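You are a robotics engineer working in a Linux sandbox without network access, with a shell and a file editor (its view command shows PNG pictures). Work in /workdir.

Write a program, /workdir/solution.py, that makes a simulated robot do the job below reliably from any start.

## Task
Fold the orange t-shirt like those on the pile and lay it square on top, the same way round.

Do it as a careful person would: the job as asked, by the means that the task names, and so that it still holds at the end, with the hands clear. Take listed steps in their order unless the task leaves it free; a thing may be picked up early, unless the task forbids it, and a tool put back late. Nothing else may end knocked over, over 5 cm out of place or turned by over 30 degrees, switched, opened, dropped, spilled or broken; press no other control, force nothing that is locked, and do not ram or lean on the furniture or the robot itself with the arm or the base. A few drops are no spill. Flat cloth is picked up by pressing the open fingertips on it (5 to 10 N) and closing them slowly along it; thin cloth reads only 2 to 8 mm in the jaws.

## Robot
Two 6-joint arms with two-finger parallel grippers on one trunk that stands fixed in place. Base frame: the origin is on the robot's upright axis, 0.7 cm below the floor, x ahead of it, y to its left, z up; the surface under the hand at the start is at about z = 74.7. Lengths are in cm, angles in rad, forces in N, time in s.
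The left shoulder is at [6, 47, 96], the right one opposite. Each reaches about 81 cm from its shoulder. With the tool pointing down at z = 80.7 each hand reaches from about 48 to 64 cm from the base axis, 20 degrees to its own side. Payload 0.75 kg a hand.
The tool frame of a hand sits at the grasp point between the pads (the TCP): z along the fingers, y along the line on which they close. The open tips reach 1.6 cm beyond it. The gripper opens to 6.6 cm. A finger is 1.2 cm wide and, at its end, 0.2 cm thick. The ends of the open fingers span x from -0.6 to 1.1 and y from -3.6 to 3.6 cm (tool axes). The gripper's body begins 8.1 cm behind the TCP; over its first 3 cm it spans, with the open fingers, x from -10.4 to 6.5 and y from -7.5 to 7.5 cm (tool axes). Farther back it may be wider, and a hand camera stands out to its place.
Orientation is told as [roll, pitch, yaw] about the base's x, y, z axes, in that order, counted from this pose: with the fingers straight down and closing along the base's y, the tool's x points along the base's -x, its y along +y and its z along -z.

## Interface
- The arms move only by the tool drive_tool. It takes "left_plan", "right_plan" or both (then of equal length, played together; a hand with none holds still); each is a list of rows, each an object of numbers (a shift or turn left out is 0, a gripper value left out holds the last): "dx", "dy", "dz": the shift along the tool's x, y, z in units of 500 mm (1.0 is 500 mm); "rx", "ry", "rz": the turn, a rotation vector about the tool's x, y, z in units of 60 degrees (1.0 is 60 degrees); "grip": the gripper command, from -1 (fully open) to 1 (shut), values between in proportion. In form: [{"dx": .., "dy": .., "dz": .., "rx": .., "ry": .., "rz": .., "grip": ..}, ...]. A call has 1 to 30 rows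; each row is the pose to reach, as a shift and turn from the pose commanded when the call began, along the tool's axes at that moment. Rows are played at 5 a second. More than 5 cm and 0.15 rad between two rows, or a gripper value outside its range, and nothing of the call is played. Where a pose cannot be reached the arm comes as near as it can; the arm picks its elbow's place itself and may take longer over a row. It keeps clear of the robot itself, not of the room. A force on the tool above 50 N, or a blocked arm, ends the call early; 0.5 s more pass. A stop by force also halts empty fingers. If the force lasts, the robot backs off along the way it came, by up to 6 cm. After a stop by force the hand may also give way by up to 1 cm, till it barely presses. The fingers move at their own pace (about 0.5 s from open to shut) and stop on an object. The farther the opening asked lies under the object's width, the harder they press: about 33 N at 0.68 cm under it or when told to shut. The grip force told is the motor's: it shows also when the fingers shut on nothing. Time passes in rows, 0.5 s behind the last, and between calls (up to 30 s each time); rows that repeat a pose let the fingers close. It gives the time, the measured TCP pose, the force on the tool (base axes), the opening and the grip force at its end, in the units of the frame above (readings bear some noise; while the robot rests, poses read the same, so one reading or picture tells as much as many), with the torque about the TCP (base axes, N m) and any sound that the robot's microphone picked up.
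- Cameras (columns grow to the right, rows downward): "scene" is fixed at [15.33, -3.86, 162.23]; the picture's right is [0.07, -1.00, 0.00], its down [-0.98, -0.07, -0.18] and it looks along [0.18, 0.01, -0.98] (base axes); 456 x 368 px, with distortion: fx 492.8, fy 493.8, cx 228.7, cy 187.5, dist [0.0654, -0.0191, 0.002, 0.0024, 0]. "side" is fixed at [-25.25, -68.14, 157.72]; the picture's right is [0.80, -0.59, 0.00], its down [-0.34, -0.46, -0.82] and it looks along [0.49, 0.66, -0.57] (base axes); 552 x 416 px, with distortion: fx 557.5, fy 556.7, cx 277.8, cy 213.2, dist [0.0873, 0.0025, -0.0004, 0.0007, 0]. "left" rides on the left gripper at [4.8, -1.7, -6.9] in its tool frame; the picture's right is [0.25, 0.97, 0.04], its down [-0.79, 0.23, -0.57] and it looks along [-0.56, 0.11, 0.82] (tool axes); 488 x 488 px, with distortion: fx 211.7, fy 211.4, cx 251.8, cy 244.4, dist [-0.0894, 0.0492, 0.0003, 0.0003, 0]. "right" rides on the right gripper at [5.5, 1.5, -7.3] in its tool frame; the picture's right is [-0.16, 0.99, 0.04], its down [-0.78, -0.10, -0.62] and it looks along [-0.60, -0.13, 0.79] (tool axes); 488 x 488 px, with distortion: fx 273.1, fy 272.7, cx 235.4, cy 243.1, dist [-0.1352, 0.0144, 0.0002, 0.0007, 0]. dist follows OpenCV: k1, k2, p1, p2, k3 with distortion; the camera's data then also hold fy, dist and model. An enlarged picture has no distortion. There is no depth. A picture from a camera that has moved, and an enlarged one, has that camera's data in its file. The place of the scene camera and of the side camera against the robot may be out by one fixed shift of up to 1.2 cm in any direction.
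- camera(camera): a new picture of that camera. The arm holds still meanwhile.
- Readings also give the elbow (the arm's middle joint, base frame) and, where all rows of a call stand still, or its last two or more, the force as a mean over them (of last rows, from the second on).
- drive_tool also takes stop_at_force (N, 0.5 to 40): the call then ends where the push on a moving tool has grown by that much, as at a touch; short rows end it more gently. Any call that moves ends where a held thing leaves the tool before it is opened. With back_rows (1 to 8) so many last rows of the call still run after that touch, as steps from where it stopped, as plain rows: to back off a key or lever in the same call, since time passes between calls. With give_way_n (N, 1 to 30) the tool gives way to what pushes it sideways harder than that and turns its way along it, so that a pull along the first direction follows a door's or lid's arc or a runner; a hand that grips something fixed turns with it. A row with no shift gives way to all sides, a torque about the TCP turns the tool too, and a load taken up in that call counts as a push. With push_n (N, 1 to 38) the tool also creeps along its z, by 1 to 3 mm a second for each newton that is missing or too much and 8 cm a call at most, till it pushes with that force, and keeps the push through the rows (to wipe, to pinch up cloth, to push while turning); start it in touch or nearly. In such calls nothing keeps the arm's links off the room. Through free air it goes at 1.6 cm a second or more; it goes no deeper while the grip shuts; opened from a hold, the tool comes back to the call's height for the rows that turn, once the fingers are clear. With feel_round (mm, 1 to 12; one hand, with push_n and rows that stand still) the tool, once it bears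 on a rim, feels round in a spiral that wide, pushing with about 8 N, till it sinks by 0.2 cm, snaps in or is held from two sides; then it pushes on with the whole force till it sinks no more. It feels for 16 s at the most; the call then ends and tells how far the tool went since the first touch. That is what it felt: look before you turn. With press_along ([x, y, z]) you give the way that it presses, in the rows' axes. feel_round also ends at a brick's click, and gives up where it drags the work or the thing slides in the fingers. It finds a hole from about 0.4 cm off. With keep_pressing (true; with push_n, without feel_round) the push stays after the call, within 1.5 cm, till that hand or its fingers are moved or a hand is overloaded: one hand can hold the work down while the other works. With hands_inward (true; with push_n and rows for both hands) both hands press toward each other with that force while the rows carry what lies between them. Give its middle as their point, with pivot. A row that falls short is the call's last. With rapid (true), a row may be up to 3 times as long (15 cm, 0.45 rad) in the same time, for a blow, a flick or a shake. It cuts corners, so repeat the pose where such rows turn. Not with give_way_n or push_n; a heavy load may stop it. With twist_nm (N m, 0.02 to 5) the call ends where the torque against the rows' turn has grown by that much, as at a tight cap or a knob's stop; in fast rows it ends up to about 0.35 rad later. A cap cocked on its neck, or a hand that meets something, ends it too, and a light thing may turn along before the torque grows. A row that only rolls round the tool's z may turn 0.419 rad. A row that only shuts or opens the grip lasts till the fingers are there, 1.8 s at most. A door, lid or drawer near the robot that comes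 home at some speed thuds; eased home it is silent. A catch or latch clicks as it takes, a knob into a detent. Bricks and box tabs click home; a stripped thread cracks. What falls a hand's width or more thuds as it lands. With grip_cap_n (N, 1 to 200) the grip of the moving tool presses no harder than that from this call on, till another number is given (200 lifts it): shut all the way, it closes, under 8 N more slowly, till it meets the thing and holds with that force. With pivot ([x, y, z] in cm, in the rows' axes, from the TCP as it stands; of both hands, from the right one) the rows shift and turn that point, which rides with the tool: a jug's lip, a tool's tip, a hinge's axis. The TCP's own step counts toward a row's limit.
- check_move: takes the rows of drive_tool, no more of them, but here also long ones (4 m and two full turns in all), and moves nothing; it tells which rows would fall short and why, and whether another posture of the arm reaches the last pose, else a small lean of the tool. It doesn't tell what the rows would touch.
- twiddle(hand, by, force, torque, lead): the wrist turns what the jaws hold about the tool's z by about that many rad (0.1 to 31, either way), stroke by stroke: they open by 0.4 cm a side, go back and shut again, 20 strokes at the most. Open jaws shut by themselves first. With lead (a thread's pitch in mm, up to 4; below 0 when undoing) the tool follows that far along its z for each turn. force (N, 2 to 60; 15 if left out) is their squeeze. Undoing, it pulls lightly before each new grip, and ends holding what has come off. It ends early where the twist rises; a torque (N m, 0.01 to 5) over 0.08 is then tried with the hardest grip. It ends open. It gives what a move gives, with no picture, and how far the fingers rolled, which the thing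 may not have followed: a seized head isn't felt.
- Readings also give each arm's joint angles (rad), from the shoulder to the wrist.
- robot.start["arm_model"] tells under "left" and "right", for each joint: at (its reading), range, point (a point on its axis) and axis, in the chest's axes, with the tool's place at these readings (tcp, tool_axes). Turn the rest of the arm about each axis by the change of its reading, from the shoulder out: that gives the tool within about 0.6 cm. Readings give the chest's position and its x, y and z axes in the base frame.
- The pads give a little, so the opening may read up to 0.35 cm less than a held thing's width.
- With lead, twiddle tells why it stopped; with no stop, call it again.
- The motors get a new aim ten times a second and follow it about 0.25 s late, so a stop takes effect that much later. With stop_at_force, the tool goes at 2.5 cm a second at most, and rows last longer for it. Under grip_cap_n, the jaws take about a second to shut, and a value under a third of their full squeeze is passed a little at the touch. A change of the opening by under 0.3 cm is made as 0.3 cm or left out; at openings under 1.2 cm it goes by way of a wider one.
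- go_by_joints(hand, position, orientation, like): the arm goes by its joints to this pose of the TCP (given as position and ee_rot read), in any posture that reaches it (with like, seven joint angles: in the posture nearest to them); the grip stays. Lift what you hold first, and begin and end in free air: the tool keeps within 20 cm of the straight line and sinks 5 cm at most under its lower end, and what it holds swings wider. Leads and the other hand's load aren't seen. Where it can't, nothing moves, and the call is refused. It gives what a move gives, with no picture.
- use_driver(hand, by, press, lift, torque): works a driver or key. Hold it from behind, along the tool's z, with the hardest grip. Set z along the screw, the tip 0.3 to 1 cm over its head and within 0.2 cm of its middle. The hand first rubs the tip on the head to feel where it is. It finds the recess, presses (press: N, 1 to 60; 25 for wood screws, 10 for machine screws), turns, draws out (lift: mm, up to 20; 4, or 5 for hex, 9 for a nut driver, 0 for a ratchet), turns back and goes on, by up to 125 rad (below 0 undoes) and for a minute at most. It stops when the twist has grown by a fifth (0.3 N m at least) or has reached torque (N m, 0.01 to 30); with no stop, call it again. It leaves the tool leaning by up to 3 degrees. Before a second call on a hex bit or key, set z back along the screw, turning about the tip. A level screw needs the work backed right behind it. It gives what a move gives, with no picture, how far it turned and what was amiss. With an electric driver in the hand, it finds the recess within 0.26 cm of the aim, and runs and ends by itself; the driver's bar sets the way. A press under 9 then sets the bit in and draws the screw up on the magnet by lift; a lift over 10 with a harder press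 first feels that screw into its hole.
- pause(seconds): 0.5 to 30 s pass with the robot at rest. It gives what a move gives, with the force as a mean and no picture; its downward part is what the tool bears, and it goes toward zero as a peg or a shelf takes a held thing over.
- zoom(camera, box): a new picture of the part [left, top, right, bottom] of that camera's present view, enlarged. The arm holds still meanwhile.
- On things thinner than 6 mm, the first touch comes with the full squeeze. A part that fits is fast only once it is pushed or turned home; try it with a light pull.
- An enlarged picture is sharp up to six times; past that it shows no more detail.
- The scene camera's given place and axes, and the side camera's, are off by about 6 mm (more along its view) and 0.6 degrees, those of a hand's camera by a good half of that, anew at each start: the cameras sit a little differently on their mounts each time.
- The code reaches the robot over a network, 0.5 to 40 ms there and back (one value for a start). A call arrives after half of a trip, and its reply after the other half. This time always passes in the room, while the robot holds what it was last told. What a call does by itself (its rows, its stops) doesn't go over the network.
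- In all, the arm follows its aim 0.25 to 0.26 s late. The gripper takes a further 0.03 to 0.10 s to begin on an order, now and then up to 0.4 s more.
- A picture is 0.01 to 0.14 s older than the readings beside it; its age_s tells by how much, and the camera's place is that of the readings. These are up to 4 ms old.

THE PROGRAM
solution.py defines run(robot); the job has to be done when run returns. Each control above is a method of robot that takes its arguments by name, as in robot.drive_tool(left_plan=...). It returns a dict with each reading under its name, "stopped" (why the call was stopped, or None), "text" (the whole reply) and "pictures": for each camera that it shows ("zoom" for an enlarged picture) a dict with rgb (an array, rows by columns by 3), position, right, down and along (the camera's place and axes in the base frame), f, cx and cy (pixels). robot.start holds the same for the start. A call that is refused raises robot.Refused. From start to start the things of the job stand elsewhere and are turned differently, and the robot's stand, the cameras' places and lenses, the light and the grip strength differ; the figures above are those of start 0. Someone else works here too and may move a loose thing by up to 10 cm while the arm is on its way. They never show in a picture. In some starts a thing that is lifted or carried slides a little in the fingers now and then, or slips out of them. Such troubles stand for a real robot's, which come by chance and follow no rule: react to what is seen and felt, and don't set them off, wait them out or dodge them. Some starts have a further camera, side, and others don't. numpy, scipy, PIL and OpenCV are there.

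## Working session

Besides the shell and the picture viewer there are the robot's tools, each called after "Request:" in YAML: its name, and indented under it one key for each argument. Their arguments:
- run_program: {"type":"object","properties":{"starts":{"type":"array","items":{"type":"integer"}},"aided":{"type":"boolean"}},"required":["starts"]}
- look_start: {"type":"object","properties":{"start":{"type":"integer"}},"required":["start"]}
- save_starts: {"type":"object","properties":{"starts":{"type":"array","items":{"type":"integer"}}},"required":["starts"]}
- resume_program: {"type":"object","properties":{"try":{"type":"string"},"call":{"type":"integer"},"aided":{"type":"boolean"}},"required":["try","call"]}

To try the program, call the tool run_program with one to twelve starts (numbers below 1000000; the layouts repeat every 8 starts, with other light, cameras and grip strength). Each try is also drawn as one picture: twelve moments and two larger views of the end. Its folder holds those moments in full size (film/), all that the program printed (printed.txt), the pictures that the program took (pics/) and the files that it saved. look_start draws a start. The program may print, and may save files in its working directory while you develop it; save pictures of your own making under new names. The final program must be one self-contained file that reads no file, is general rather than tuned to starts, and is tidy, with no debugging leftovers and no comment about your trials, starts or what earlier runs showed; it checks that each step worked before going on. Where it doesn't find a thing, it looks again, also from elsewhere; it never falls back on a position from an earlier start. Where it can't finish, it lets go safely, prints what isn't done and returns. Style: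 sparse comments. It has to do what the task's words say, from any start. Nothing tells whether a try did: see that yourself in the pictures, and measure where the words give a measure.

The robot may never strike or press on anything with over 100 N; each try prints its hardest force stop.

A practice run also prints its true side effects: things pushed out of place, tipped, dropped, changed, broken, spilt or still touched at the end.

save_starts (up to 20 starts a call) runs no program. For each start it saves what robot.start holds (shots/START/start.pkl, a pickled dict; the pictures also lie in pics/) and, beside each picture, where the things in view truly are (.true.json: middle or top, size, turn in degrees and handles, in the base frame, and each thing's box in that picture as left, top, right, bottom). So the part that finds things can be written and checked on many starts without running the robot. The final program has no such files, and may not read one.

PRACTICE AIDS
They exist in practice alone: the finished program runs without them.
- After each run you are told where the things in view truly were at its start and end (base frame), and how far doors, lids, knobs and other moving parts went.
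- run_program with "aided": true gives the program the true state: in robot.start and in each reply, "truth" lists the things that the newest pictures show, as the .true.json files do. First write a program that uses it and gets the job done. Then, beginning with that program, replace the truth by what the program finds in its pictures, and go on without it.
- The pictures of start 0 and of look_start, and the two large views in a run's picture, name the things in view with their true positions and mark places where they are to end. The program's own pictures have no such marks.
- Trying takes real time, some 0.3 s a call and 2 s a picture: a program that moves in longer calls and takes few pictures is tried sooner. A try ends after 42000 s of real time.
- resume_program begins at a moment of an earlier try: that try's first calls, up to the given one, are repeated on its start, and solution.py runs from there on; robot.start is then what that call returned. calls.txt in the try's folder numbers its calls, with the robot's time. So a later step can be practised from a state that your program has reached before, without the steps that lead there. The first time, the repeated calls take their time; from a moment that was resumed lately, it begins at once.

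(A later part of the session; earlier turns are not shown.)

```bash
cd /workdir/dev; cat known.py shim.py mock.py t_full.py t_exp.py off.py summ.sh lg.sh both.sh show.py mkknown.py callno.py t_miss.py snaps.py
```

```text
def begin(robot, covered=False):
    job = Job(robot); job.covered = covered
    job.table = np.array([[23.08, -60.25], [83.1, -58.66], [80.21, 50.76], [20.19, 49.17]]); job.top = polygon(job.table); job.z = 74.920; job.rig.floor = job.z - .6
    job.pile = Block([47.22, -41.88], -0.0533, 22.33, 19.95, 4.65); p = Block([47.81, -26.25], -0.5933, 21.81, 20.37, 5.16); job.home = Pose(*p.centre, p.angle)
    job.known = V = job.shoot(PILE_STATIONS)
    for v, e in zip(V, [[0.001, 0.0088, -0.008, -0.149, 1.8437, 0.8908], [0.0254, -0.0417, 0.0128, -0.0059, -0.215, 0.2009], [0.0122, -0.0163, 0.0065, -0.0624, 0.2423, -0.4072], [0.0233, -0.039, 0.0168, -0.0712, -0.25, 0.2871], [0.0112, -0.0107, 0.0078, 0.1926, 0.1544, -0.2438], [0.0216, -0.0441, 0.014, -0.3187, -0.1828, 0.4498], [0.0088, -0.0106, 0.01, 0.2565, 0.0975, -0.0227], [0.001, -0.0122, 0.0096, 0.1939, -0.0577, -0.0119], [0.008, -0.0195, 0.0091, -0.1554, -0.1529, -0.4108]]): v.error = np.array(e); v.find_grain(job.z)
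    return job, job.interpret(V, 'survey')
class Shim:
    def __init__(self, robot):
        self._r = robot
        self.start = {'chest position': [0, 0, 96], **robot.start}
        self.start['arm_model'] = {n: {'point': [None, [6, 47 * s, 0]]} for n, s in (('left', 1), ('right', -1))}
        self.start['pictures'] = {k: {'rgb': np.zeros(s)} for k, s in (('scene', (368, 456)), ('left', (488, 488)), ('right', (488, 488)), ('side', (416, 552)))}
        log('start keys', list(robot.start))
    def __getattr__(self, k): return getattr(self._r, k)


def run(robot):
    try: main(Shim(robot))
    except Exception:
        import traceback; log(traceback.format_exc()); print(traceback.format_exc()[-150:])
    pickle.dump(TRACK, open('track.pkl', 'wb')); log('real', time.time() - T0)
"""Kinematic stand-in for the robot: only for catching Python errors and refused rows."""
import pickle, numpy as np, cv2, os, sys
from scipy.spatial.transform import Rotation as Rot
DOWN = np.diag([-1., 1., -1.])
sys.path.insert(0,'/workdir/dev'); from ik import ik, LIM
import traceback
def where(): return [f'{f.name}:{f.lineno}' for f in traceback.extract_stack() if f.filename=='solution.py' and f.name not in ('play','move','carry','run','main','steer')]
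class Refused(Exception): pass
class Mock:
    Refused = Refused
    def __init__(self, k=0):
        self.start = pickle.load(open(f'/workdir/shots/{k}/start.pkl', 'rb')); s = self.start
        self.z = 74.2; self.clock = 0
        self.pose = {h: [np.array(s[h + '_position']), Rot.from_euler('xyz', s[h + '_ee_rot']).as_matrix() @ DOWN, -1.] for h in ('left', 'right')}
        self.mount = {}; self.q = {h: ik(h, *self.pose[h][:2]) for h in self.pose}; self.said = set()
        for h in self.pose:
            p, R, _ = self.pose[h]; c = s['pictures'][h]
            self.mount[h] = {k: R.T @ (np.array(c[k]) - (p if k == 'position' else 0)) for k in ('position', 'right', 'down', 'along')}
        rng = np.random.default_rng(0); n = cv2.GaussianBlur(rng.normal(size=(1200, 1800)).astype('f4'), (0, 0), 9, sigmaY=2.); n /= n.std()
        self.wood = (np.array([200, 170, 120]) * (1 + .05 * n[..., None])).astype('f4')
        self.wood[~self.poly([[22, -60], [80, -60], [80, 48], [22, 48]])] = 60
        self.pile = np.array([48., -36]), .4
        self.shapes = []; self.tee = None; self.on_release = lambda: None
    def say(self, *a):
        k = (a[0], a[1], str(where()))
        if k not in self.said: self.said.add(k); print(*a, where())
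    def px(self, p): return ((np.array([110, 90]) - np.asarray(p, float)) * 10)[..., ::-1]
    def poly(self, p):
        m = np.zeros((1200, 1800), 'u1'); cv2.fillPoly(m, [self.px(p).astype('i4')], 1); return m > 0
    def reply(self, **kw):
        r = dict(stopped=None, text='', clock=self.clock); r.update(kw)
        for h, (p, R, g) in self.pose.items():
            q = p.copy(); q[2] = max(q[2], self.z + 1.6 * -R[2, 2])
            r.update({h + '_position': q.tolist(), h + '_ee_rot': Rot.from_matrix(R @ DOWN.T).as_euler('xyz').tolist(), h + '_finger_gap': max(.4, 3.3 * (1 - g)), h + '_contact_force': [0, 0, 0]})
        return r
    def drive_tool(self, left_plan=None, right_plan=None, **o):
        stopped = None; released = False
        if left_plan and right_plan: assert len(left_plan) == len(right_plan)
        for h, plan in (('left', left_plan), ('right', right_plan)):
            if not plan: continue
            assert 1 <= len(plan) <= 30
            p0, R0, g0 = self.pose[h]; sh = np.array([6, 47 if h == 'left' else -47, 96]); k = 3 if o.get('rapid') else 1
            for row in plan:
                p = p0 + R0 @ np.array([row['dx'], row['dy'], row['dz']]) * 50; R = R0 @ Rot.from_rotvec(np.array([row['rx'], row['ry'], row['rz']]) * np.pi / 3).as_matrix()
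                assert np.linalg.norm(p - self.pose[h][0]) <= 5 * k and Rot.from_matrix(R.T @ self.pose[h][1]).magnitude() <= (.419 if np.allclose(p, self.pose[h][0], atol=1e-6) and np.allclose(R[:, 2], self.pose[h][1][:, 2], atol=1e-6) else .15 * k) and abs(row['grip']) <= 1, (h, p, self.pose[h][0], Rot.from_matrix(R.T @ self.pose[h][1]).magnitude())
                if np.linalg.norm(p - 20 * R[:, 2] - sh) > 60.2: self.say('out of reach', h, p)
                q = ik(h, p, R, self.q[h]); bad = (q < LIM[:, 0] + .02) | (q > LIM[:, 1] - [0, 0, 0, .1, .05, .1]) | (abs(q) > 2.95)
                if bad[[0, 1, 3, 4, 5]].any(): self.say('limit', h, np.flatnonzero(bad) + 1, p.round(), q.round(2))
                if abs(q[4]) < .2: self.say('singular', h, p.round(), q.round(2))
                if abs(q - self.q[h]).max() > .6: self.say('fast', h, p.round(), q.round(2))
                self.q[h] = q
                self.pose[h] = [p, R, row['grip']]
                if o.get('stop_at_force') and p[2] < self.z + 1.6: stopped = 'force'; break
            released |= g0 > .9 and self.pose[h][2] < .5
        self.clock += len(left_plan or right_plan) * .2 + .5
        if released: self.on_release()
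        return self.reply(stopped=stopped)
    def go_by_joints(self, hand, position, orientation):
        self.pose[hand][:2] = np.array(position), Rot.from_euler('xyz', orientation).as_matrix() @ DOWN; self.q[hand] = ik(hand, *self.pose[hand][:2]); return self.reply()
    def zoom(self, camera, box):
        c = dict(self.start['pictures'][camera])
        if camera in self.pose:
            p, R, _ = self.pose[camera]; c.update({k: R @ v + (p if k == 'position' else 0) for k, v in self.mount[camera].items()})
        w, h = 2 * (box[2] - box[0]), 2 * (box[3] - box[1]); f, cx, cy = 2 * c['f'], 2 * (c['cx'] - box[0]), 2 * (c['cy'] - box[1])
        u, v = np.meshgrid(np.arange(w), np.arange(h)); d = ((u - cx) / f)[..., None] * np.array(c['right']) + ((v - cy) / f)[..., None] * np.array(c['down']) + np.array(c['along']); e = np.array(c['position'])
        def hit(z): return e[:2] + d[..., :2] * ((z - e[2]) / np.minimum(d[..., 2], -.01))[..., None]
        tex = self.wood.copy()
        for pts, col in self.shapes: tex[self.poly(pts)] = col
        q = self.px(hit(self.z)).astype('f4'); rgb = cv2.remap(tex, q[..., 0], q[..., 1], cv2.INTER_LINEAR, borderValue=(60, 60, 60))
        ce, a = self.pile; A = np.array([[np.cos(a), np.sin(a)], [-np.sin(a), np.cos(a)]])
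        for hh in (0, 1.4, 2.8, 4.2, 5.6):
            l = (hit(self.z + hh) - ce) @ A.T; rgb[(abs(l) < [10.8, 9.7]).all(-1)] = (200, 105, 45)
        rgb[np.linalg.norm(l - [-3.6, 0], axis=-1) < 4.3] = (160, 200, 80)
        out = dict(rgb=rgb.clip(0, 255).astype('u1'), f=f, cx=cx, cy=cy, **{k: c[k] for k in ('position', 'right', 'down', 'along')})
        return self.reply(pictures={'zoom': out}, truth=[self.tee] if self.tee else [])
    def camera(self, camera):
        r = self.zoom(camera, [0, 0, 244, 244]); r['pictures'][camera] = r['pictures']['zoom']; return r
ORANGE = (200, 105, 45)
HALF = np.array([[0, 5.5], [-3.5, 15], [-9, 23.5], [-17, 19], [-15, 15.5], [-43, 16]]); FLAT = np.vstack([HALF, HALF[::-1] * [1, -1]])
DIAG = np.vstack([HALF, [[-15, -16], [-9, -23.5], [-3.5, -15], [0, -5.5]]])
def place(p, xy, a): return np.array(p) @ np.array([[np.cos(a), np.sin(a)], [-np.sin(a), np.cos(a)]]) + xy
def load():
    os.makedirs('/tmp/mock', exist_ok=True); os.chdir('/tmp/mock'); ns = {}; exec(compile(open('/workdir/solution.py').read(), 'solution.py', 'exec'), ns); return ns
import sys; sys.path.insert(0,'/workdir/dev')
from mock import *
ns=load(); J=ns['Job']
H=ns['HALF']; F=np.vstack([H,H[::-1]*[1,-1]])
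A=F.copy(); A[:,1]=A[:,1].clip(None,9.5); B=A.copy(); B[:,1]=B[:,1].clip(-9.5); P=B.copy(); P[:,0]=P[:,0].clip(-22.6); T=F.copy(); T[:,0]=T[:,0].clip(None,-14)
D=np.vstack([H[:7],[[-14,-26.3]],H[2::-1]*[1,-1]])
PILES=list(zip([(49.4,-36.4),(48.4,-26.4),(41.8,-33.2),(47,-44.6),(38.6,-38),(53.8,-19.7),(50.9,-34.5),(42.7,-45.1)], [24,-36,41,-83,48,-2,18,33]))
def state(poly):
    m.shapes=[(np.array(poly,float),ORANGE)] if poly is not None else []; m.tee=dict(name='orange t-shirt',top_z=76,corners=[[0,0,0]],own_corners=[],neck=[49,39,0],lies_open=.5)
def after(name,then):
    f=getattr(J,name)
    def g(self,*a,**k):
        r=f(self,*a,**k); then(self,*a); return r
    setattr(J,name,g)
after('trail',lambda s,h,*a: state(np.array([[40,-6],[48,6],[46,24],[34,24],[33,6]])*[1,h.side]))
def taut(s):
    m.n+=1; state(place((D-D[6])*[1,-1],[28.5,-26],.65) if m.n==1 else place(T,[14.5,0],np.pi))
after('lay_taut',taut)
def hem(s):
    m.k+=1; state(place(F,[73,m.y],m.a))
    if m.k==1: m.shapes.append((np.array([[58+4*np.cos(a),4*np.sin(a)] for a in np.arange(0,6.2,.3)]),(160,200,80)))
after('lay_by_hem',hem)
f0=J.look
def lk(self,tag,*a):
    if tag=='across': state([[27,-5],[57,-5],[56,25],[28,25]])
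    return f0(self,tag,*a)
J.look=lk
after('fold_side',lambda s,si,p,sign,*a: state(place(A if sign>0 else B,[73,m.y],m.a)))
after('fold_hem',lambda s,*a: state(place(P,[60,m.y],m.a)))
def sl(self,hand,a,b,h):
    if hand.side<0: m.pile=(b.origin-2*ns['unit'](b.origin-a.origin),b.angle)
    else: state(place(P,b.world([11.3,0]),b.angle))
after('slide',sl)
after('lay_on_pile',lambda s,*a: state(None))
after('push_pile',lambda s,*a: setattr(m,'pile',(s.pile.centre*1.,s.pile.angle)))
for k in map(int,sys.argv[1]):
    print('layout',k); m=Mock(); m.n=m.k=0; m.y=2*(k%3-1); m.a=.04*(k%3-1); m.pile=np.array(PILES[k][0]),np.radians(PILES[k][1]); state([[40,0],[56,2],[58,18],[42,20]]); ns['run'](m)
import sys; sys.path.insert(0,'/workdir/dev')
from mock import *
ns=load(); m=Mock(); J=ns['Job']
H=ns['HALF']; F=np.vstack([H,H[::-1]*[1,-1]])
def state(poly):
    m.shapes=[(poly,ORANGE)] if poly is not None else []; m.tee=dict(name='orange t-shirt',top_z=76,corners=[[0,0,0]],own_corners=[],neck=[49,39,0],lies_open=.5)
A=F.copy(); A[:,1]=A[:,1].clip(None,9.5); B=A.copy(); B[:,1]=B[:,1].clip(-9.5); P=B.copy(); P[:,0]=P[:,0].clip(-22.6)
def after(name,then):
    f=getattr(J,name)
    def g(self,*a,**k):
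        r=f(self,*a,**k); then(self,*a); return r
    setattr(J,name,g)
def sl(self,hand,a,b,h):
    if h>4: m.pile=(b.origin-2*ns['unit'](b.origin-a.origin),b.angle)
    else: state(place(P,b.world([11.3,0]),b.angle))
after('slide',sl)
def begin(robot):
    j=J(robot); return j,j.survey()
f0=J.look
def lk(self,tag,*a):
    if tag=='turned': state(place(P,[29,13],np.pi))
    return f0(self,tag,*a)
J.look=lk
ns['begin']=begin; m.pile=np.array([48.,-41]),0.
state(place(P,[60,0],0) if sys.argv[1]=='p' else place(F,[73,0],0)); ns['run'](m)
import os,sys,glob; os.makedirs('/tmp/mock',exist_ok=True); os.chdir('/tmp/mock')
for _f in ('motion','vision','scene','shirt','job'): exec(compile(open(f'/workdir/dev/{_f}.py').read(),_f+'.py','exec'))
def load_views(d):
    V=[]
    for tiles,tool,e in d['views']:
        v=View([{**t,'rgb':cv2.imdecode(t['rgb'],1)} for t in tiles],tool); v.error=e; V.append(v)
    return V
def load_look(f,full=False):
    d=pickle.load(open(f,'rb')); p=d['pile']; d['pile']=Block(p['centre'],p['angle'],p['length'],p['width'],p['height'])
    if full:
        V=load_views(d); top=polygon(d['table'])
        for v in V: v.classify(d['z'],top)
        s=Sight(V,d['z'],top,d['pile'])
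    else:
        s=Sight.__new__(Sight); s.mask=np.unpackbits(d['mask']).reshape(GRID.shape[:2])>0; s.area=area(s.mask)
        s.depth=blur(ndimage.distance_transform_edt(s.mask)-ndimage.distance_transform_edt(~s.mask),.3)/SCALE
    d['im']=cv2.imread(f[:-3]+'jpg'); d['tee']=next((t for t in d['truth'] if 'own_corners' in t),None)
    if not full:
        c=chroma(d['im'][...,::-1]); s.green=morph((c[...,0]<-.02)&(c[...,1]>.2),cv2.MORPH_CLOSE,.6)&s.mask
    return s,d
def line(im,pts,col,closed=True): cv2.polylines(im,[np.round(to_pixels(pts)*16).astype('i4')],closed,col,1,cv2.LINE_AA,4)
def dot(im,p,col,r=2): cv2.circle(im,tuple(np.round(to_pixels(p[:2])).astype(int).tolist()),r,col,-1)
def sheet(ims,cols,sc=1,box=(52,-26)):
    ims=[cv2.resize(i[30:360,(64-box[0])*5:(64-box[1])*5],None,fx=sc,fy=sc,interpolation=cv2.INTER_AREA if sc<1 else cv2.INTER_CUBIC) for i in ims]; ims+=[ims[0]*0]*(-len(ims)%cols)
    cv2.imwrite('/workdir/m.png',np.vstack([np.hstack(ims[i:i+cols]) for i in range(0,len(ims),cols)]))
def text(im,s,row=0): cv2.putText(im,s,(66,48+18*row),0,.55,(255,255,255),3); cv2.putText(im,s,(66,48+18*row),0,.55,(0,0,0),1)
#!/bin/bash
for k in $(ls -d /workdir/runs/$1*); do echo $(basename $k | sed 's/.*start//'): $(awk '/^LOOK/{if ($3=="open"||$3=="survey") printf "%s ", $5; else if ($3!="trail" && $3!="face" && $3!="drawn") printf "%s ", $3} /^DO /{printf "%s ", ($2=="loosen")?"L":($2=="lay_taut")?"C":($2=="open_out")?"H":$2} /^SETBACK|^MISSED|^FAILED|^DONE|Error/{printf "[%s] ", $0} /^real/{printf "%.0fmin", $2/60}' $k/log.txt); done
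#!/bin/bash
grep -v " 1[12][0-9]\.\] err\|^ snap\|^start keys\|^VAR" /workdir/runs/$1*/log.txt | cut -c1-${2:-200}
#!/bin/bash
# both.sh RUN start snap-regex px cols : looks and snaps on one sheet
cd /workdir/dev; python3 show.py ${SC:-1} ${LC:-4} $1:$2:${LK:-*}; cp ../m.png ../m1.png; python3 snaps.py $1_start$2 "$3" $4 $5; python3 - <<'F'
import cv2,numpy as np
a=cv2.imread('/workdir/m1.png'); b=cv2.imread('/workdir/m.png'); w=max(a.shape[1],b.shape[1]); cv2.imwrite('/workdir/m.png',np.vstack([np.pad(i,((0,0),(0,w-i.shape[1]),(0,0))) for i in (a,b)]))
F
exec(open('/workdir/dev/off.py').read())
# show.py scale cols RUN:start:n ...
ims=[]; x1,x0,y1,y0=(float(v) for v in os.environ.get('BOX','80,20,30,-30').split(','))
for a in sys.argv[3:]:
    r,k,n=a.split(':')
    for f in sorted(glob.glob(f'/workdir/runs/{r}_*start{k}/look{n if not n.isdigit() else "%02d"%int(n)}*.jpg')):
        im=cv2.imread(f)[int((88-x1)*5):int((88-x0)*5),int((64-y1)*5):int((64-y0)*5)]; sc=float(sys.argv[1]); im=cv2.resize(im,None,fx=sc,fy=sc,interpolation=cv2.INTER_CUBIC if sc>1 else cv2.INTER_AREA)
        s=f.split('start')[-1].replace('/look',' ')[:-4]; cv2.putText(im,s,(2,14),0,.5,(255,255,255),3); cv2.putText(im,s,(2,14),0,.5,(0,0,0),1); ims.append(im)
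cols=int(sys.argv[2]); print(len(ims)); ims+=[ims[0]*0]*(-len(ims)%cols)
cv2.imwrite('/workdir/m.png',np.vstack([np.hstack(ims[i:i+cols]) for i in range(0,len(ims),cols)]))
import sys,glob,pickle,numpy as np
# known.py for resumes: mkknown.py RUN start [look]
d=glob.glob(f'/workdir/runs/{sys.argv[1]}_*start{sys.argv[2]}')[0]
s=pickle.load(open(glob.glob(d+'/look01*.pkl')[0],'rb')); p=s['pile']
q=pickle.load(open(glob.glob(d+'/look%02d*.pkl'%int(sys.argv[3]))[0],'rb'))['pile']
blk=lambda p:'Block(%s, %.4f, %.2f, %.2f, %.2f)'%(np.round(p['centre'],2).tolist(),p['angle'],p['length'],p['width'],p['height'])
open('/workdir/dev/known.py','w').write(f'''def begin(robot, covered=False):
    job = Job(robot); job.covered = covered
    job.table = np.array({s['table'].round(2).tolist()}); job.top = polygon(job.table); job.z = {s['z']:.3f}; job.rig.floor = job.z - .6
    job.pile = {blk(q)}; p = {blk(p)}; job.home = Pose(*p.centre, p.angle)
    job.known = V = job.shoot(PILE_STATIONS)
    for v, e in zip(V, {[np.round(v[2],4).tolist() for v in s['views']]}): v.error = np.array(e); v.find_grain(job.z)
    return job, job.interpret(V, 'survey')
''')
import sys,glob,re
# the call after which each full look's last picture was taken
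d=glob.glob(f'/workdir/runs/{sys.argv[1]}_*start{sys.argv[2]}')[0]
C=[l.split() for l in open(d+'/calls.txt')]; s=''.join({'zoom':'z','drive_tool':'d','go_by_joints':'j','camera':'c'}.get(c[3],'?') for c in C)
looks=[l.split()[1:3] for l in open(d+'/log.txt') if l.startswith('LOOK') and l.split()[2] not in ('trail','face','drawn')]
M=list(re.finditer('zzzz(dzzzz){3}',s))[-len(looks):]
print(' '.join(f'{n}{t}:{C[m.start()-1][0]}' for (n,t),m in zip(looks,M)))
exec(open('/workdir/dev/off.py').read())
import re
ims=[]
for k in sorted(glob.glob(f'/workdir/runs/{sys.argv[1]}_*')):
    P={}
    for l in open(k+'/log.txt'):
        if l.startswith('LOOK'): n=int(l.split()[1])
        if l.startswith('pinch') and 'None' not in l: P[l.split()[1][0]]=[float(v) for v in re.findall(r'-?\d+\.?\d*',l)]
        if "'push_n': 6" in l and float(l.split('gap')[1].split()[0])<=.12:
            x,y,w,_,t,yaw=P[l.split()[0]][:6]; im=cv2.imread(glob.glob(k+'/look%02d*.jpg'%n)[0]); d=frame(np.radians(yaw))[1]; d*=np.sign(d@frame(np.radians(w))[0])
            p=np.array([x,y]); line(im,[p,p-5.4*d],(255,255,255),False); dot(im,p,(255,0,0),1); u,v=to_pixels(p).astype(int)
            im=cv2.resize(np.pad(im,((70,70),(70,70),(0,0)))[v:v+140,u:u+140],None,fx=2,fy=2,interpolation=cv2.INTER_CUBIC); cv2.putText(im,f"{k.split('start')[1]} {n} {l.split()[0]} t{t:.0f}",(2,14),0,.5,(0,0,0),1); ims.append(im)
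ims+=[ims[0]*0]*(-len(ims)%4); cv2.imwrite('/workdir/m.png',np.vstack([np.hstack(ims[i:i+4]) for i in range(0,len(ims),4)]))
import sys,glob,cv2,numpy as np,re
fs=[f for d in sys.argv[1].split(',') for f in sorted(glob.glob(f'/workdir/runs/{d}*/snap*.jpg')) if re.search(sys.argv[2],f.split('/')[-1])]; n=int(sys.argv[3]); cols=int(sys.argv[4])
ims=[]
for f in fs:
    im=cv2.resize(cv2.imread(f),(n,n),interpolation=cv2.INTER_AREA); cv2.putText(im,f.split('/')[-2].split('start')[-1]+' '+f.split('snap')[-1][:-4],(2,12),0,.45,(255,255,255),1); ims.append(im)
ims+=[ims[0]*0]*(-len(ims)%cols); cv2.imwrite('/workdir/m.png',np.vstack([np.hstack(ims[i:i+cols]) for i in range(0,len(ims),cols)]))
```

View /workdir/m.png

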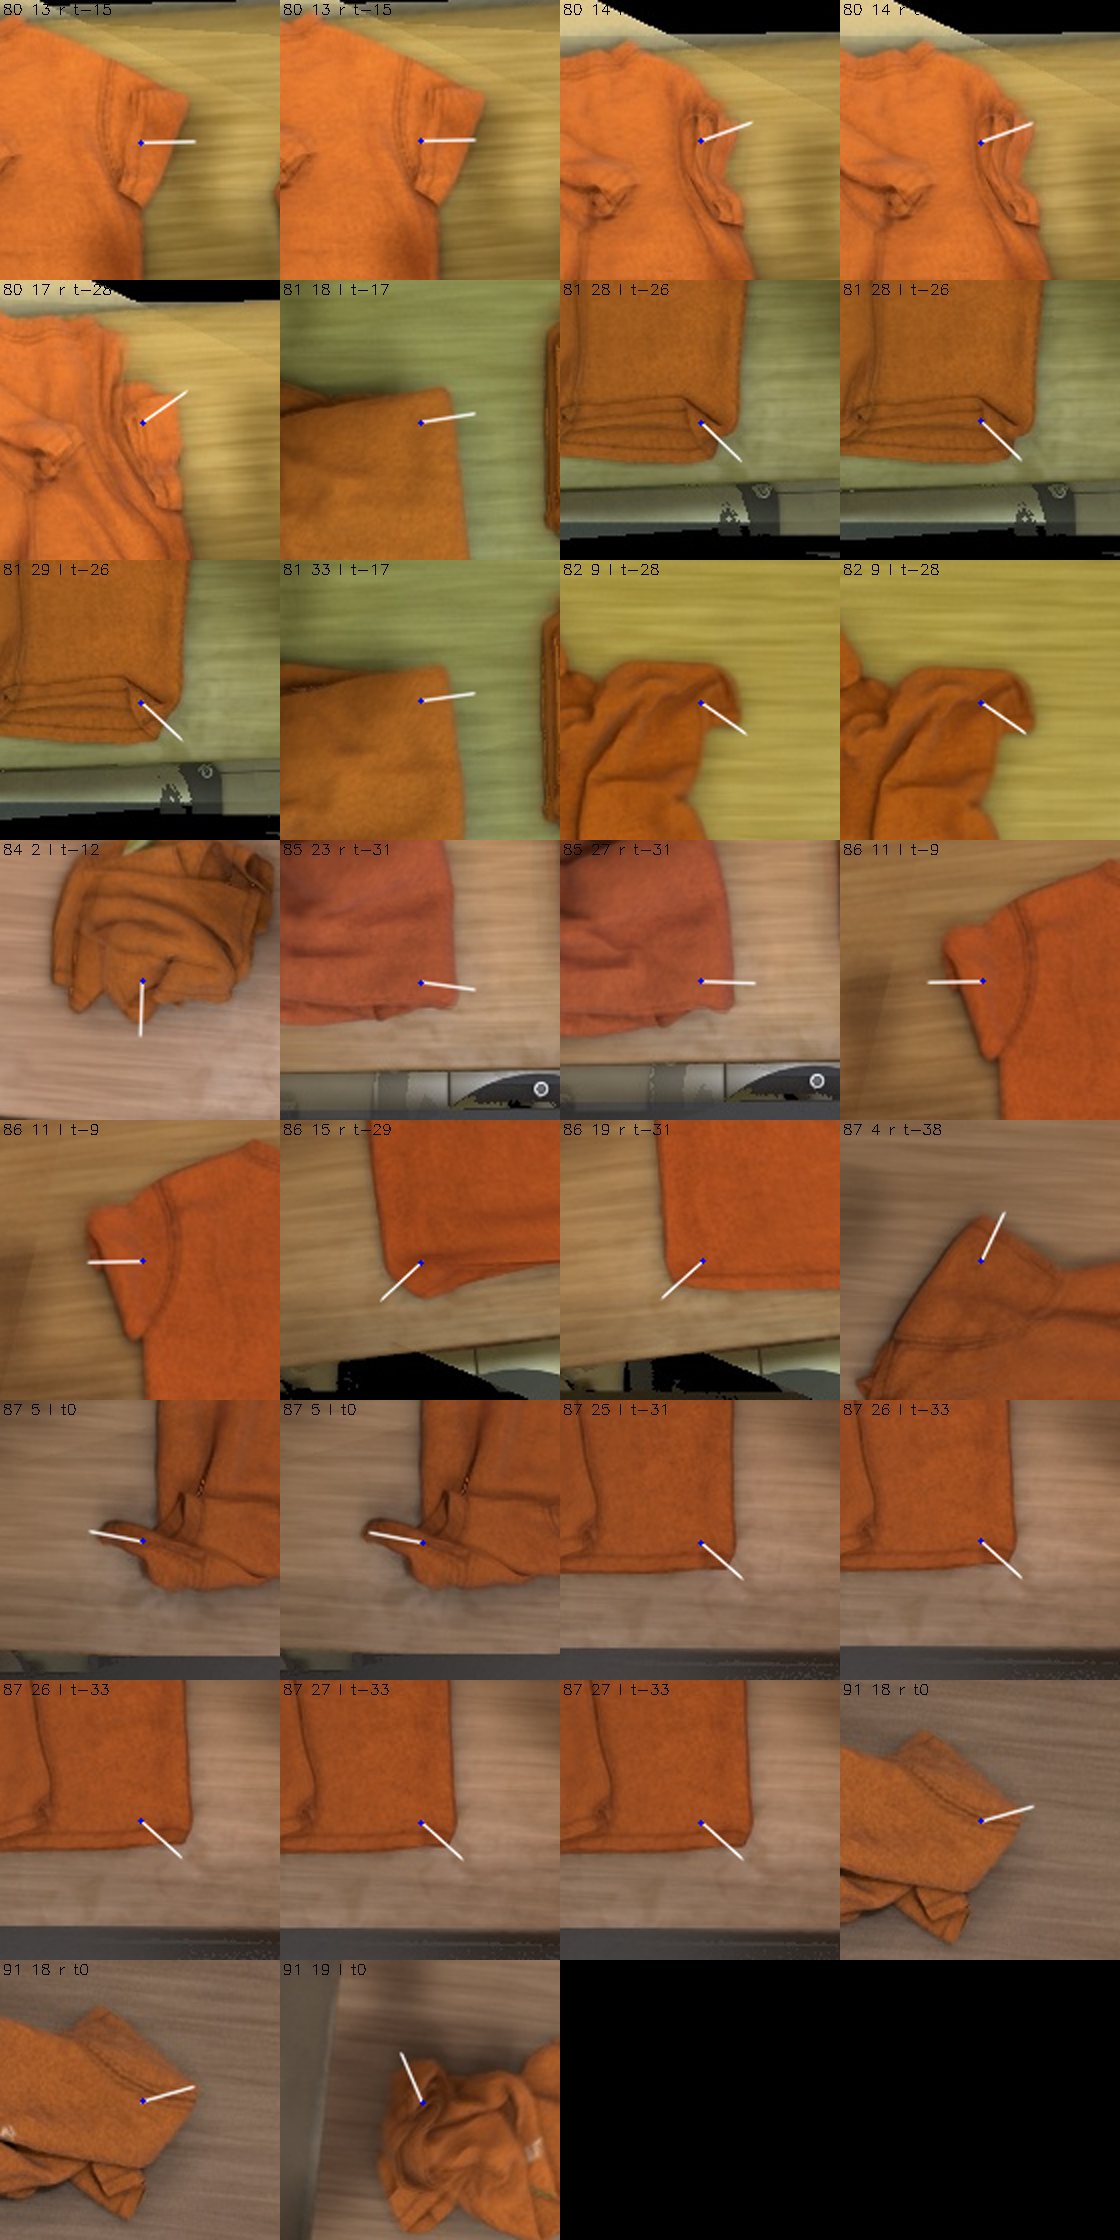

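```bash
cd /workdir/dev; ./summ.sh 041; ./lg.sh 043 170 | head -80
```

```text
80: 306 room L 487 L 1134 L 1123 L 1232 H 1616 fold half [MISSED] half [MISSED] half strip [SETBACK the sides are not folded to width] 1013 L 521 L 1280 H 1680 fold half [SETBACK the first side is not folded straight] 1193 L 521 L 1062 C 1281 H 1714 fold half strip [SETBACK the sides are not folded to width] 819 L 598 [FAILED out of time] 72min
81: 376 room L 631 L 1233 L 1113 C 1231 H across 1735 fold half strip packet packet [MISSED] packet [SETBACK the shirt is not folded to size] 449 room L 393 L 1641 H 1715 fold half [MISSED] half strip packet packet [MISSED] packet [SETBACK the shirt is not folded to size] 479 [FAILED out of time] 72min
82: 327 room L 474 L 1423 H across [SETBACK the hem corners do not lie free] 859 L [SETBACK a hand has no hold of the cloth] 832 L 511 L 1003 L 1202 H 1604 fold half strip [SETBACK the sides are not folded to width] 609 L 630 L 1068 C 1248 H 1583 H 1500 H 1470 C 1206 H 1578 H 1508 [FAILED out of time] 70min
83: 275 L 491 L 962 L 1242 C 1209 H 1642 fold half strip packet packet packet top pushed pushed pushed [DONE] 52min
84: 323 room L [SETBACK a hand has no hold of the cloth] 337 L 623 L 965 L 1231 H across 1624 fold half [SETBACK an arm could not get to the cloth] 1247 L 909 L 1281 H 1626 H 1621 fold half strip packet packet packet top pushed pushed pushed [DONE] 71min
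85: 318 room L 561 L 1235 H [SETBACK a hand has no hold of the cloth] 1605 H across 1702 fold half [SETBACK the first side is not folded straight] 1146 L 1422 H 1697 fold half strip packet packet packet [MISSED] packet packet packet packet [MISSED] packet packet packet top pushed pushed [DONE] 64min
86: 273 room L 476 L 1074 C 1246 H across 1644 fold [SETBACK a hand has no hold of the cloth] 1529 H 1576 fold [SETBACK a hand has no hold of the cloth] 1497 H 1663 fold [SETBACK a hand has no hold of the cloth] 1559 L 724 L 1060 L 1266 H 1516 fold half strip packet packet packet top pushed pushed [DONE] 75min
87: 256 L 535 L 850 C 954 L [SETBACK a hand has no hold of the cloth] 942 L 1087 L 1219 C 1253 H across 1686 fold half [SETBACK the first side is not folded straight] 1162 L 452 L 1567 H 1805 fold half [MISSED] half [MISSED] half [SETBACK a hand has no hold of the cloth] 1179 L 622 L 1278 [FAILED out of time] 72min
88: 306 room L 534 L 948 C 1206 H across 1619 fold half [SETBACK the first side is not folded straight] 1092 L 458 L 1230 L 1053 C 1220 H across 1638 fold half strip [SETBACK the sides are not folded to width] 882 L 608 L 1325 C 1077 C 1474 [FAILED out of time] 71min
89: 373 room L 749 L 944 L 1325 L 1191 H 1725 fold half strip packet packet top pushed pushed [FAILED the pile is not back in its place] 52min
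91: 275 L 448 L 1210 C 1270 H across 1637 fold half [SETBACK the first side is not folded straight] 1344 L 501 L [SETBACK an arm could not follow] 495 L 523 L 1063 L [SETBACK a hand has no hold of the cloth] 454 L 556 L 1151 C 1258 H across 1642 fold half strip packet packet packet top pushed pushed [DONE] 80min
95: 260 L 433 L 989 L 1083 L 937 L 1128 C 1257 H 1612 H 1602 fold half [SETBACK an arm could not get to the cloth] 1205 L 531 L 1210 C 1260 H across 1617 fold half strip packet packet top pushed [FAILED the pile is not back in its place] 76min
  l t369.6 (1s) cmd [ 37.5  20.  120. ] err [ 0.1 -0.  -0.7] F [-6.7  6.  -7.1] gap 6.56 
  r t369.6 (1s) cmd [ 37.5 -20.  120. ] err [ 0.2 -0.  -0.7] F [-7.2 -7.4 -8.4] gap 6.58 
pile [ 47.21 -41.8 ] -3 [22.33 20.12  4.72]
LOOK 1 survey area 459 [[56.0, -0.5, 77.0], [56.6, 1.0, 75.9], [49.5, 1.0, 76.3], [47.3, -1.2, 77.2]] [59.9, -0.6, 75.1] 0.27 real 16
 slabs [[48.0, -42.5], [47.8, -42.2], [48.3, -41.1]]
packet [48.03  0.39] -3.0643010650300253 size 23.8 20.3 fill 0.95 [[10.8, 11.9, 11.9, 11.8, 11.7, 11.8, 12.1, 10.7], [-11.4, -11.7, -11.8, -11.8, -11.8, -11.9, -12.1, -12
  l t381.5 (4s) cmd [48.1  0.6 82.2] err [-0.   0.5 -0.9] F [-1.8  2.   1.5] gap 6.56 
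  l t382.3 (3s) cmd [48.1  0.1 80.1] err [-0.2  0.8 -1.2] F [-8.7 10.5  1.6] gap 6.56 
  l t383.0 (7s) cmd [48.3 -0.2 80.4] err [-0.1  0.7 -1.3] F [-5.2  5.   1.6] gap 6.56 
  l t388.2 (75s) cmd [40.7 12.2 79.2] err [ 0.   0.  -1.9] F [-0.5 -0.1  6. ] gap 6.54 {'push_n': 3}
  l t390.1 (17s) cmd [40.7 12.2 90.3] err [-0.4  0.4 -2.8] F [ 0.8 -0.5 -3.6] gap 6.56 
  r t392.7 (1s) cmd [ 47.2 -41.8  84.7] err [-0.2 -0.1 -0.2] F [2.  0.8 3.6] gap 6.58 
  r t393.4 (1s) cmd [ 47.4 -41.7  82. ] err [-0.2 -0.1 -0.2] F [ 1.5 -0.2  2.7] gap 6.58 
  r t398.4 (15s) cmd [41.8 -8.4 80.8] err [ 0.5 -1.3 -1.3] F [ -4.5 -10.9   5.9] gap 6.57 {'push_n': 4}
  r t400.3 (6s) cmd [42.3 -9.7 91.4] err [-0.5 -0.4 -2. ] F [-1.5 -0.4 -3.4] gap 6.58 
  l t410.2 (1s) cmd [ 37.5  20.  120. ] err [ 0.2  0.1 -0.6] F [-5.9  7.5 -7.6] gap 6.56 
  r t410.2 (1s) cmd [ 37.5 -20.  120. ] err [ 0.2  0.  -0.8] F [-7.3 -7.3 -9.3] gap 6.58 
pile [ 42.51 -11.2 ] -5 [22.08 19.69  4.93]
LOOK 2 turned area 481 [[33.4, 13.8, 75.2], [32.8, 12.4, 75.9], [39.5, 11.1, 76.1], [41.9, 12.9, 77.4]] [29.8, 14.8, 75.2] 0.27 real 161
 slabs [[43.1, -11.7], [43.0, -11.9], [43.6, -11.1]]
packet [41.35 11.69] 163.58885172518134 size 24.5 20.5 fill 0.96 [[11.3, 12.1, 12.1, 12.0, 12.2, 12.4, 12.5, 11.1], [-12.4, -12.6, -12.3, -12.0, -12.1, -12.0, -12.1, -12.
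pinch left [37.16 18.06] -16 [-9. 10. 65.]
pinch right [34.05  7.51] -16 [  9.  10. -98.]
  l t417.8 (2s) cmd [32.2 20.7 81.1] err [-0.3  0.1 -0.3] F [-0.5 -0.8  2.5] gap 6.56 
  r t417.8 (2s) cmd [28.5  8.  81.1] err [ 0.  -0.2 -0.6] F [1.1 2.3 2.5] gap 6.58 
  l t418.5 (4s) cmd [34.4 19.8 78.1] err [-0.8  0.4 -0.5] F [-3.5  2.1  2. ] gap 6.56 
  r t418.5 (4s) cmd [30.4  7.9 78.4] err [-0.3 -0.8 -1.1] F [ -4.9 -11.2   1.2] gap 6.57 
  l t419.8 (11s) cmd [34.9 19.5 78.3] err [-0.6  0.4 -0.6] F [-3.5  3.9  1.6] gap 6.25 
  r t419.8 (11s) cmd [30.7  8.4 78.9] err [-0.4 -0.6 -1.3] F [ -5.  -11.6   1.7] gap 6.58 
  l t422.9 (53s) cmd [37.8 18.3 77.8] err [-0.4 -0.5 -0.8] F [-5.8  0.7  9.5] gap 0.72 {'push_n': 6}
  r t422.9 (53s) cmd [33.9  7.9 78.4] err [-0.7  0.6 -1.8] F [-4.8 -7.2  9.6] gap 0.78 {'push_n': 6}
  l t424.5 (37s) cmd [39.3 18.1 83.5] err [-1.1 -0.  -1.9] F [-0.2 -2.5 -5. ] gap 0.69 
  r t424.5 (37s) cmd [35.8  6.3 83.5] err [-0.6 -0.4 -3.6] F [-1.7 -0.7 -3.2] gap 0.68 
  l t426.5 (22s) cmd [44.1 16.7 91.5] err [-0.8 -0.2 -1.2] F [-7.   3.1 -2. ] gap 0.69 
  r t426.5 (22s) cmd [40.5  4.8 91.5] err [-0.3 -0.1 -3.6] F [-1.5 -0.1 -2.8] gap 0.68 
  l t429.0 (23s) cmd [ 45.1  16.4 105.5] err [-0.4 -0.2 -1.2] F [-10.2   4.5  -4.1] gap 0.69 
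  r t429.0 (23s) cmd [ 41.3   4.2 105.3] err [ 0.1  0.3 -3.8] F [ 2.6  5.6 -1.1] gap 0.68 
  l t431.7 (28s) cmd [ 32.3  -3.9 105.4] err [-0.2  0.2 -1.3] F [-5.8 11.1 -5.7] gap 0.68 
  r t431.7 (28s) cmd [ 31.3 -16.3 105.4] err [ 0.2  0.5 -1.9] F [4.1 6.4 2.4] gap 0.67 
  l t432.8 (12s) cmd [ 32.6  -4.1 102.2] err [-0.  -0.  -0.9] F [ 0.4 -1.6  2.6] gap 0.68 
  r t432.8 (12s) cmd [ 31.1 -16.8 102.8] err [ 0.1  0.3 -1.8] F [5.8 6.3 1.3] gap 0.67 
  l t433.8 (12s) cmd [ 32.5  -4.  101.8] err [-0.  -0.  -1.1] F [ 0.5 -1.1  2. ] gap 0.68 
  r t433.8 (12s) cmd [ 31.2 -16.6 102.7] err [-0.   0.2 -1.8] F [2.6 2.9 0.3] gap 0.67 
  l t435.5 (19s) cmd [38.1 -4.4 98.6] err [-0.6 -0.1 -1.4] F [-6.1  8.7 -2. ] gap 0.68 
  r t435.5 (19s) cmd [ 37.  -17.   99.4] err [-0.3 -0.1 -1.7] F [-6.  -2.9 -1.7] gap 0.67 
  l t437.4 (32s) cmd [44.7 -4.8 94.9] err [-0.6  0.  -1.6] F [-9.   9.3 -2.1] gap 0.68 
  r t437.4 (32s) cmd [ 43.5 -17.4  95.4] err [-0.4 -0.1 -1.7] F [-7.4 -4.4 -0.6] gap 0.67 
  l t438.8 (30s) cmd [47.9 -5.2 90.4] err [-0.6  0.1 -1.5] F [-6.8  6.1  0.9] gap 0.68 
  r t438.8 (30s) cmd [ 46.9 -17.7  90.6] err [-0.5 -0.1 -1.7] F [-7.1 -2.9 -0.7] gap 0.67 
  l t440.2 (36s) cmd [49.1 -5.3 86.1] err [-0.7  0.1 -1.6] F [-8.2  9.8  0.8] gap 0.68 
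  r t440.2 (36s) cmd [ 48.2 -17.8  86.4] err [-0.6 -0.1 -1.7] F [-7.3 -4.   1.4] gap 0.67 
  l t443.0 (31s) cmd [56.1 -6.  86.6] err [-0.6  0.2 -1.8] F [-7.7  6.6  1.7] gap 2.98 
  r t443.0 (31s) cmd [ 55.1 -18.5  86.9] err [-0.5  0.  -2. ] F [-12.3  -5.2   0. ] gap 2.97 
  l t444.4 (11s) cmd [56.1 -6.  96.6] err [-0.5 -0.  -4.2] F [ 1.1 -2.1 -4.3] gap 2.98 
  r t444.4 (11s) cmd [ 55.1 -18.5  96.9] err [-0.2  0.2 -3.4] F [-1.6 -2.1 -3.3] gap 2.97 
  l t455.1 (1s) cmd [ 37.5  20.  120. ] err [ 0.1  0.  -0.7] F [-6.7  6.3 -7.4] gap 6.57 
  r t455.1 (1s) cmd [ 37.5 -20.  120. ] err [ 0.1 -0.  -0.7] F [-7.9 -7.3 -9.1] gap 6.59 
follow 0.685404339250493 22.82346062244985 19.672613945217662 8.027096263895283
LOOK 22 top area 18 [[53.7, -12.2, 81.5], [50.7, -13.1, 81.3], [41.2, -11.2, 80.4], [44.5, -7.6, 80.4]] [53.7, -12.2, 82.1] 0.27 real 581
 slabs [[43.1, -11.8], [43.0, -11.9], [43.6, -11.2]]
 true [[-10.7, -5.5], [11.3, -6.7], [14.3, 8.1], [-8.4, 12.6]] pile [[-9.0, -9.4], [9.1, -9.3], [11.5, 9.0], [-9.6, 8.6]] neck [10.59  0.61] thick 4.9
overhang [[2.3, 3.2], [0.6, -0.2], [2.9, 1.6], [-2.2, 0.4]] lime [[-3.5, 3.1], [-3.7, 2.9], [-3.7, 3.3], [-3.7, 3.0], [-3.7, 3.2]]
  l t467.5 (3s) cmd [46. 20. 88.] err [-0.3 -0.1 -0.6] F [0.6 0.1 1.2] gap 6.57 
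real 591.0317316055298
```

```bash
cd /workdir; ls runs | sed 's/_start.*//' | uniq -c | tr '\n' ' '; ls runs/043*/ | head -50 | tr '\n' ' '; for f in dev/exp5.py dev/exp6.py dev/exp7.py dev/exp8.py dev/exp9.py; do echo "== $f"; head -14 $f | cut -c1-170; done
```

```text
      1 003       4 004       8 005      10 006      12 007       1 008       1 009      12 010       1 011       1 012       1 013       1 014       1 015       1 016       1 017       1 018       1 019       1 020       1 021       1 022       1 023       1 024       1 025       1 026       1 027      12 028       1 029       1 030       1 031       1 032       1 033       1 034      12 035       1 036       1 037       1 038       1 039      12 040      12 041       1 042       1 043 calls.txt film film.png log.txt look01_survey.jpg look01_survey.pkl look02_turned.jpg look02_turned.pkl look22_top.jpg look22_top.pkl pics printed.txt snap03_before.jpg snap04_shut.jpg snap05_shut.jpg snap06_h7.jpg snap07_h7.jpg snap08_h15.jpg snap09_h15.jpg snap10_h29.jpg snap11_h29.jpg snap12_above.jpg snap13_above.jpg snap14_t0.3.jpg snap15_t0.8.jpg snap16_t1.1.jpg snap17_t1.4.jpg snap18_lain.jpg snap19_lain.jpg snap20_wiped.jpg snap21_wiped.jpg snap23_end.jpg snap24_end.jpg snap25_end.jpg snap26_end.jpg solution.py track.pkl == dev/exp5.py
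DATA = {21: ([[22.0, -57.2], [81.3, -56.9], [80.8, 51.6], [21.5, 51.3]], 73.85, [[-0.0069, 0.0003, -0.0119, 0.1768, 0.3302, 0.8826], [0.0225, 0.0255, 0.0209, -0.0549, 0.0



def main(robot):
    job = Stacker(robot); L, R = job.hands; rig = job.rig
    table, z, ERRORS = DATA[21 if robot.start['clock'] < 228 else 18]; log('clock', robot.start['clock'])
    job.table = np.array(table); job.top = polygon(job.table); job.z = 74.2 if type(robot._r).__name__ == 'Mock' else z; rig.floor = job.z - .6
    job.known = V = job.shoot(True)
    if type(robot._r).__name__ != 'Mock':
        for v, e in zip(V, ERRORS): v.error = np.array(e); v.find_grain(job.z)
        log([len(p) for a, b, p in register(V[7:], V[:7], job.z, .01)[1]], [v.error for v in V[6:]])
    sight = job.interpret(V, 'survey')
    def peek(tag):
== dev/exp6.py
def main(robot):
    job = Stacker(robot); L, R = job.hands; rig = job.rig; job.z = z = 73.85; rig.floor = z - .6
    for h in job.hands: rig.settle(h)
    crease = Pose(42.27, 2.57, np.radians(87.4)); way = crease.axes[0]; w3 = at(way, 0)
    job.watch(L, (58, 34, 90), (42, 5, 85))
    def see(tag):
        job.snap(V + tag, 'left', at(R.fingertips, (R.fingertips[2] + z) / 2 + 2), 34)
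    roll = np.pi / 2
    def hanging(xy, height): return {R: R.tilted(at(xy, z + height), crease.angle - np.pi, turn(-roll * UP))}
    if V == 'a':
        rot = upright(crease.angle, 1.05) @ turn(roll * UP)
        pos = at(crease.origin, z) - 2 * w3 - (TIP * rot[:, 2] - 3.6 * rot[:, 1] * np.sign(rot[2, 1]))
        rig.move({R: [(pos + 26 * UP, upright(R.outward(pos) - .6)), (pos + 22 * UP, rot, OPEN), (pos + 4 * UP, rot)]})
        rig.steer({R: (pos + UP, rot)})
== dev/exp7.py
DATA = {21: ([[22.0, -57.2], [81.3, -56.9], [80.8, 51.6], [21.5, 51.3]], 73.85, [[-0.0069, 0.0003, -0.0119, 0.1768, 0.3302, 0.8826], [0.0225, 0.0255, 0.0209, -0.0549, 0.0



def main(robot):
    job = Stacker(robot); L, R = job.hands; rig = job.rig
    table, z, ERRORS = DATA[21]; log('clock', robot.start['clock'])
    job.table = np.array(table); job.top = polygon(job.table); job.z = 74.2 if type(robot._r).__name__ == 'Mock' else z; rig.floor = job.z - .6
    job.known = V = job.shoot(True)
    if type(robot._r).__name__ != 'Mock':
        for v, e in zip(V, ERRORS): v.error = np.array(e); v.find_grain(job.z)
        log([len(p) for a, b, p in register(V[7:], V[:7], job.z, .01)[1]], [v.error for v in V[6:]])
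    sight = job.interpret(V, 'survey')
    pose = Pose(0, 0, 1.5)
== dev/exp8.py
def wheel(job, start, end, held):
    spin = wrap(end.angle - start.angle)
    poses = [Pose(*start.origin + t * (end.origin - start.origin), start.angle + t * spin) for t in np.linspace(0, 1, 25)]
    def goal(h, p, q, t):
        spot = at(p.world(np.array(q) * (1 + .02 * t)), job.z + .3)
        rot = h.first_to_reach(spot, (upright(h.outward(spot), tilt) for tilt in np.arange(0, 1.1, .01)))
        return spot - TIP * rot[:, 2], rot
    rows = [{h: goal(h, p, q, t) for h, q in zip(job.hands, held)} for p, t in zip(poses, np.linspace(0, 1, 25))]
    g = opening(1.5)
    job.rig.move({h: [(p + 12 * UP, r, g), (p + 3.5 * UP, r)] for h, (p, r) in rows[0].items()}, rest=1)
    job.rig.steer({h: (p + .5 * UP, r) for h, (p, r) in rows[0].items()})
    off = {h: h.pos - rows[0][h][0] - 1.2 * UP for h in job.hands}
    job.press([{h: (p + off[h], r, g) for h, (p, r) in row.items()} for row in rows[:1] * 3 + rows], 3)
    job.rig.move({h: [(h.pos - at(h.lag, -3), None), (h.pos - at(h.lag, -12), None)] for h in job.hands}, step=2)
== dev/exp9.py
def main(robot):
    job = Stacker(robot); job.park(job.hands); L = job.left
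    for y, yaw, tilt in ((14, -1.57, 0), (14, -1.57, .3), (5, -1.57, .5), (-13, -.5, .35), (25, 0, 0), (-3, 0, 0)):
        job.rig.move({L: [((34, y, 88), upright(yaw, tilt))]})
        for h in (0, 2, 5, 22):
            xs = np.arange(30, 14, -1.)
            rows = [L.order(np.array([x, y, 73.9 + TIP + h]), L.reaching(np.array([x, y, 73.9 + TIP + h]), upright(yaw, tilt)), 1) for x in xs]
            r = robot.check_move(left_plan=rows)
            log('CHECK', y, yaw, tilt, h, r['text'][:260].replace('\n', ' '))
```

```bash
cd /workdir/dev; BOX=80,20,28,-30 python3 show.py .8 7 "041:*:*half"; cp ../m.png ../m1.png; BOX=80,20,20,-20 python3 show.py .9 8 "041:*:*strip"
```

```text
26
13
```

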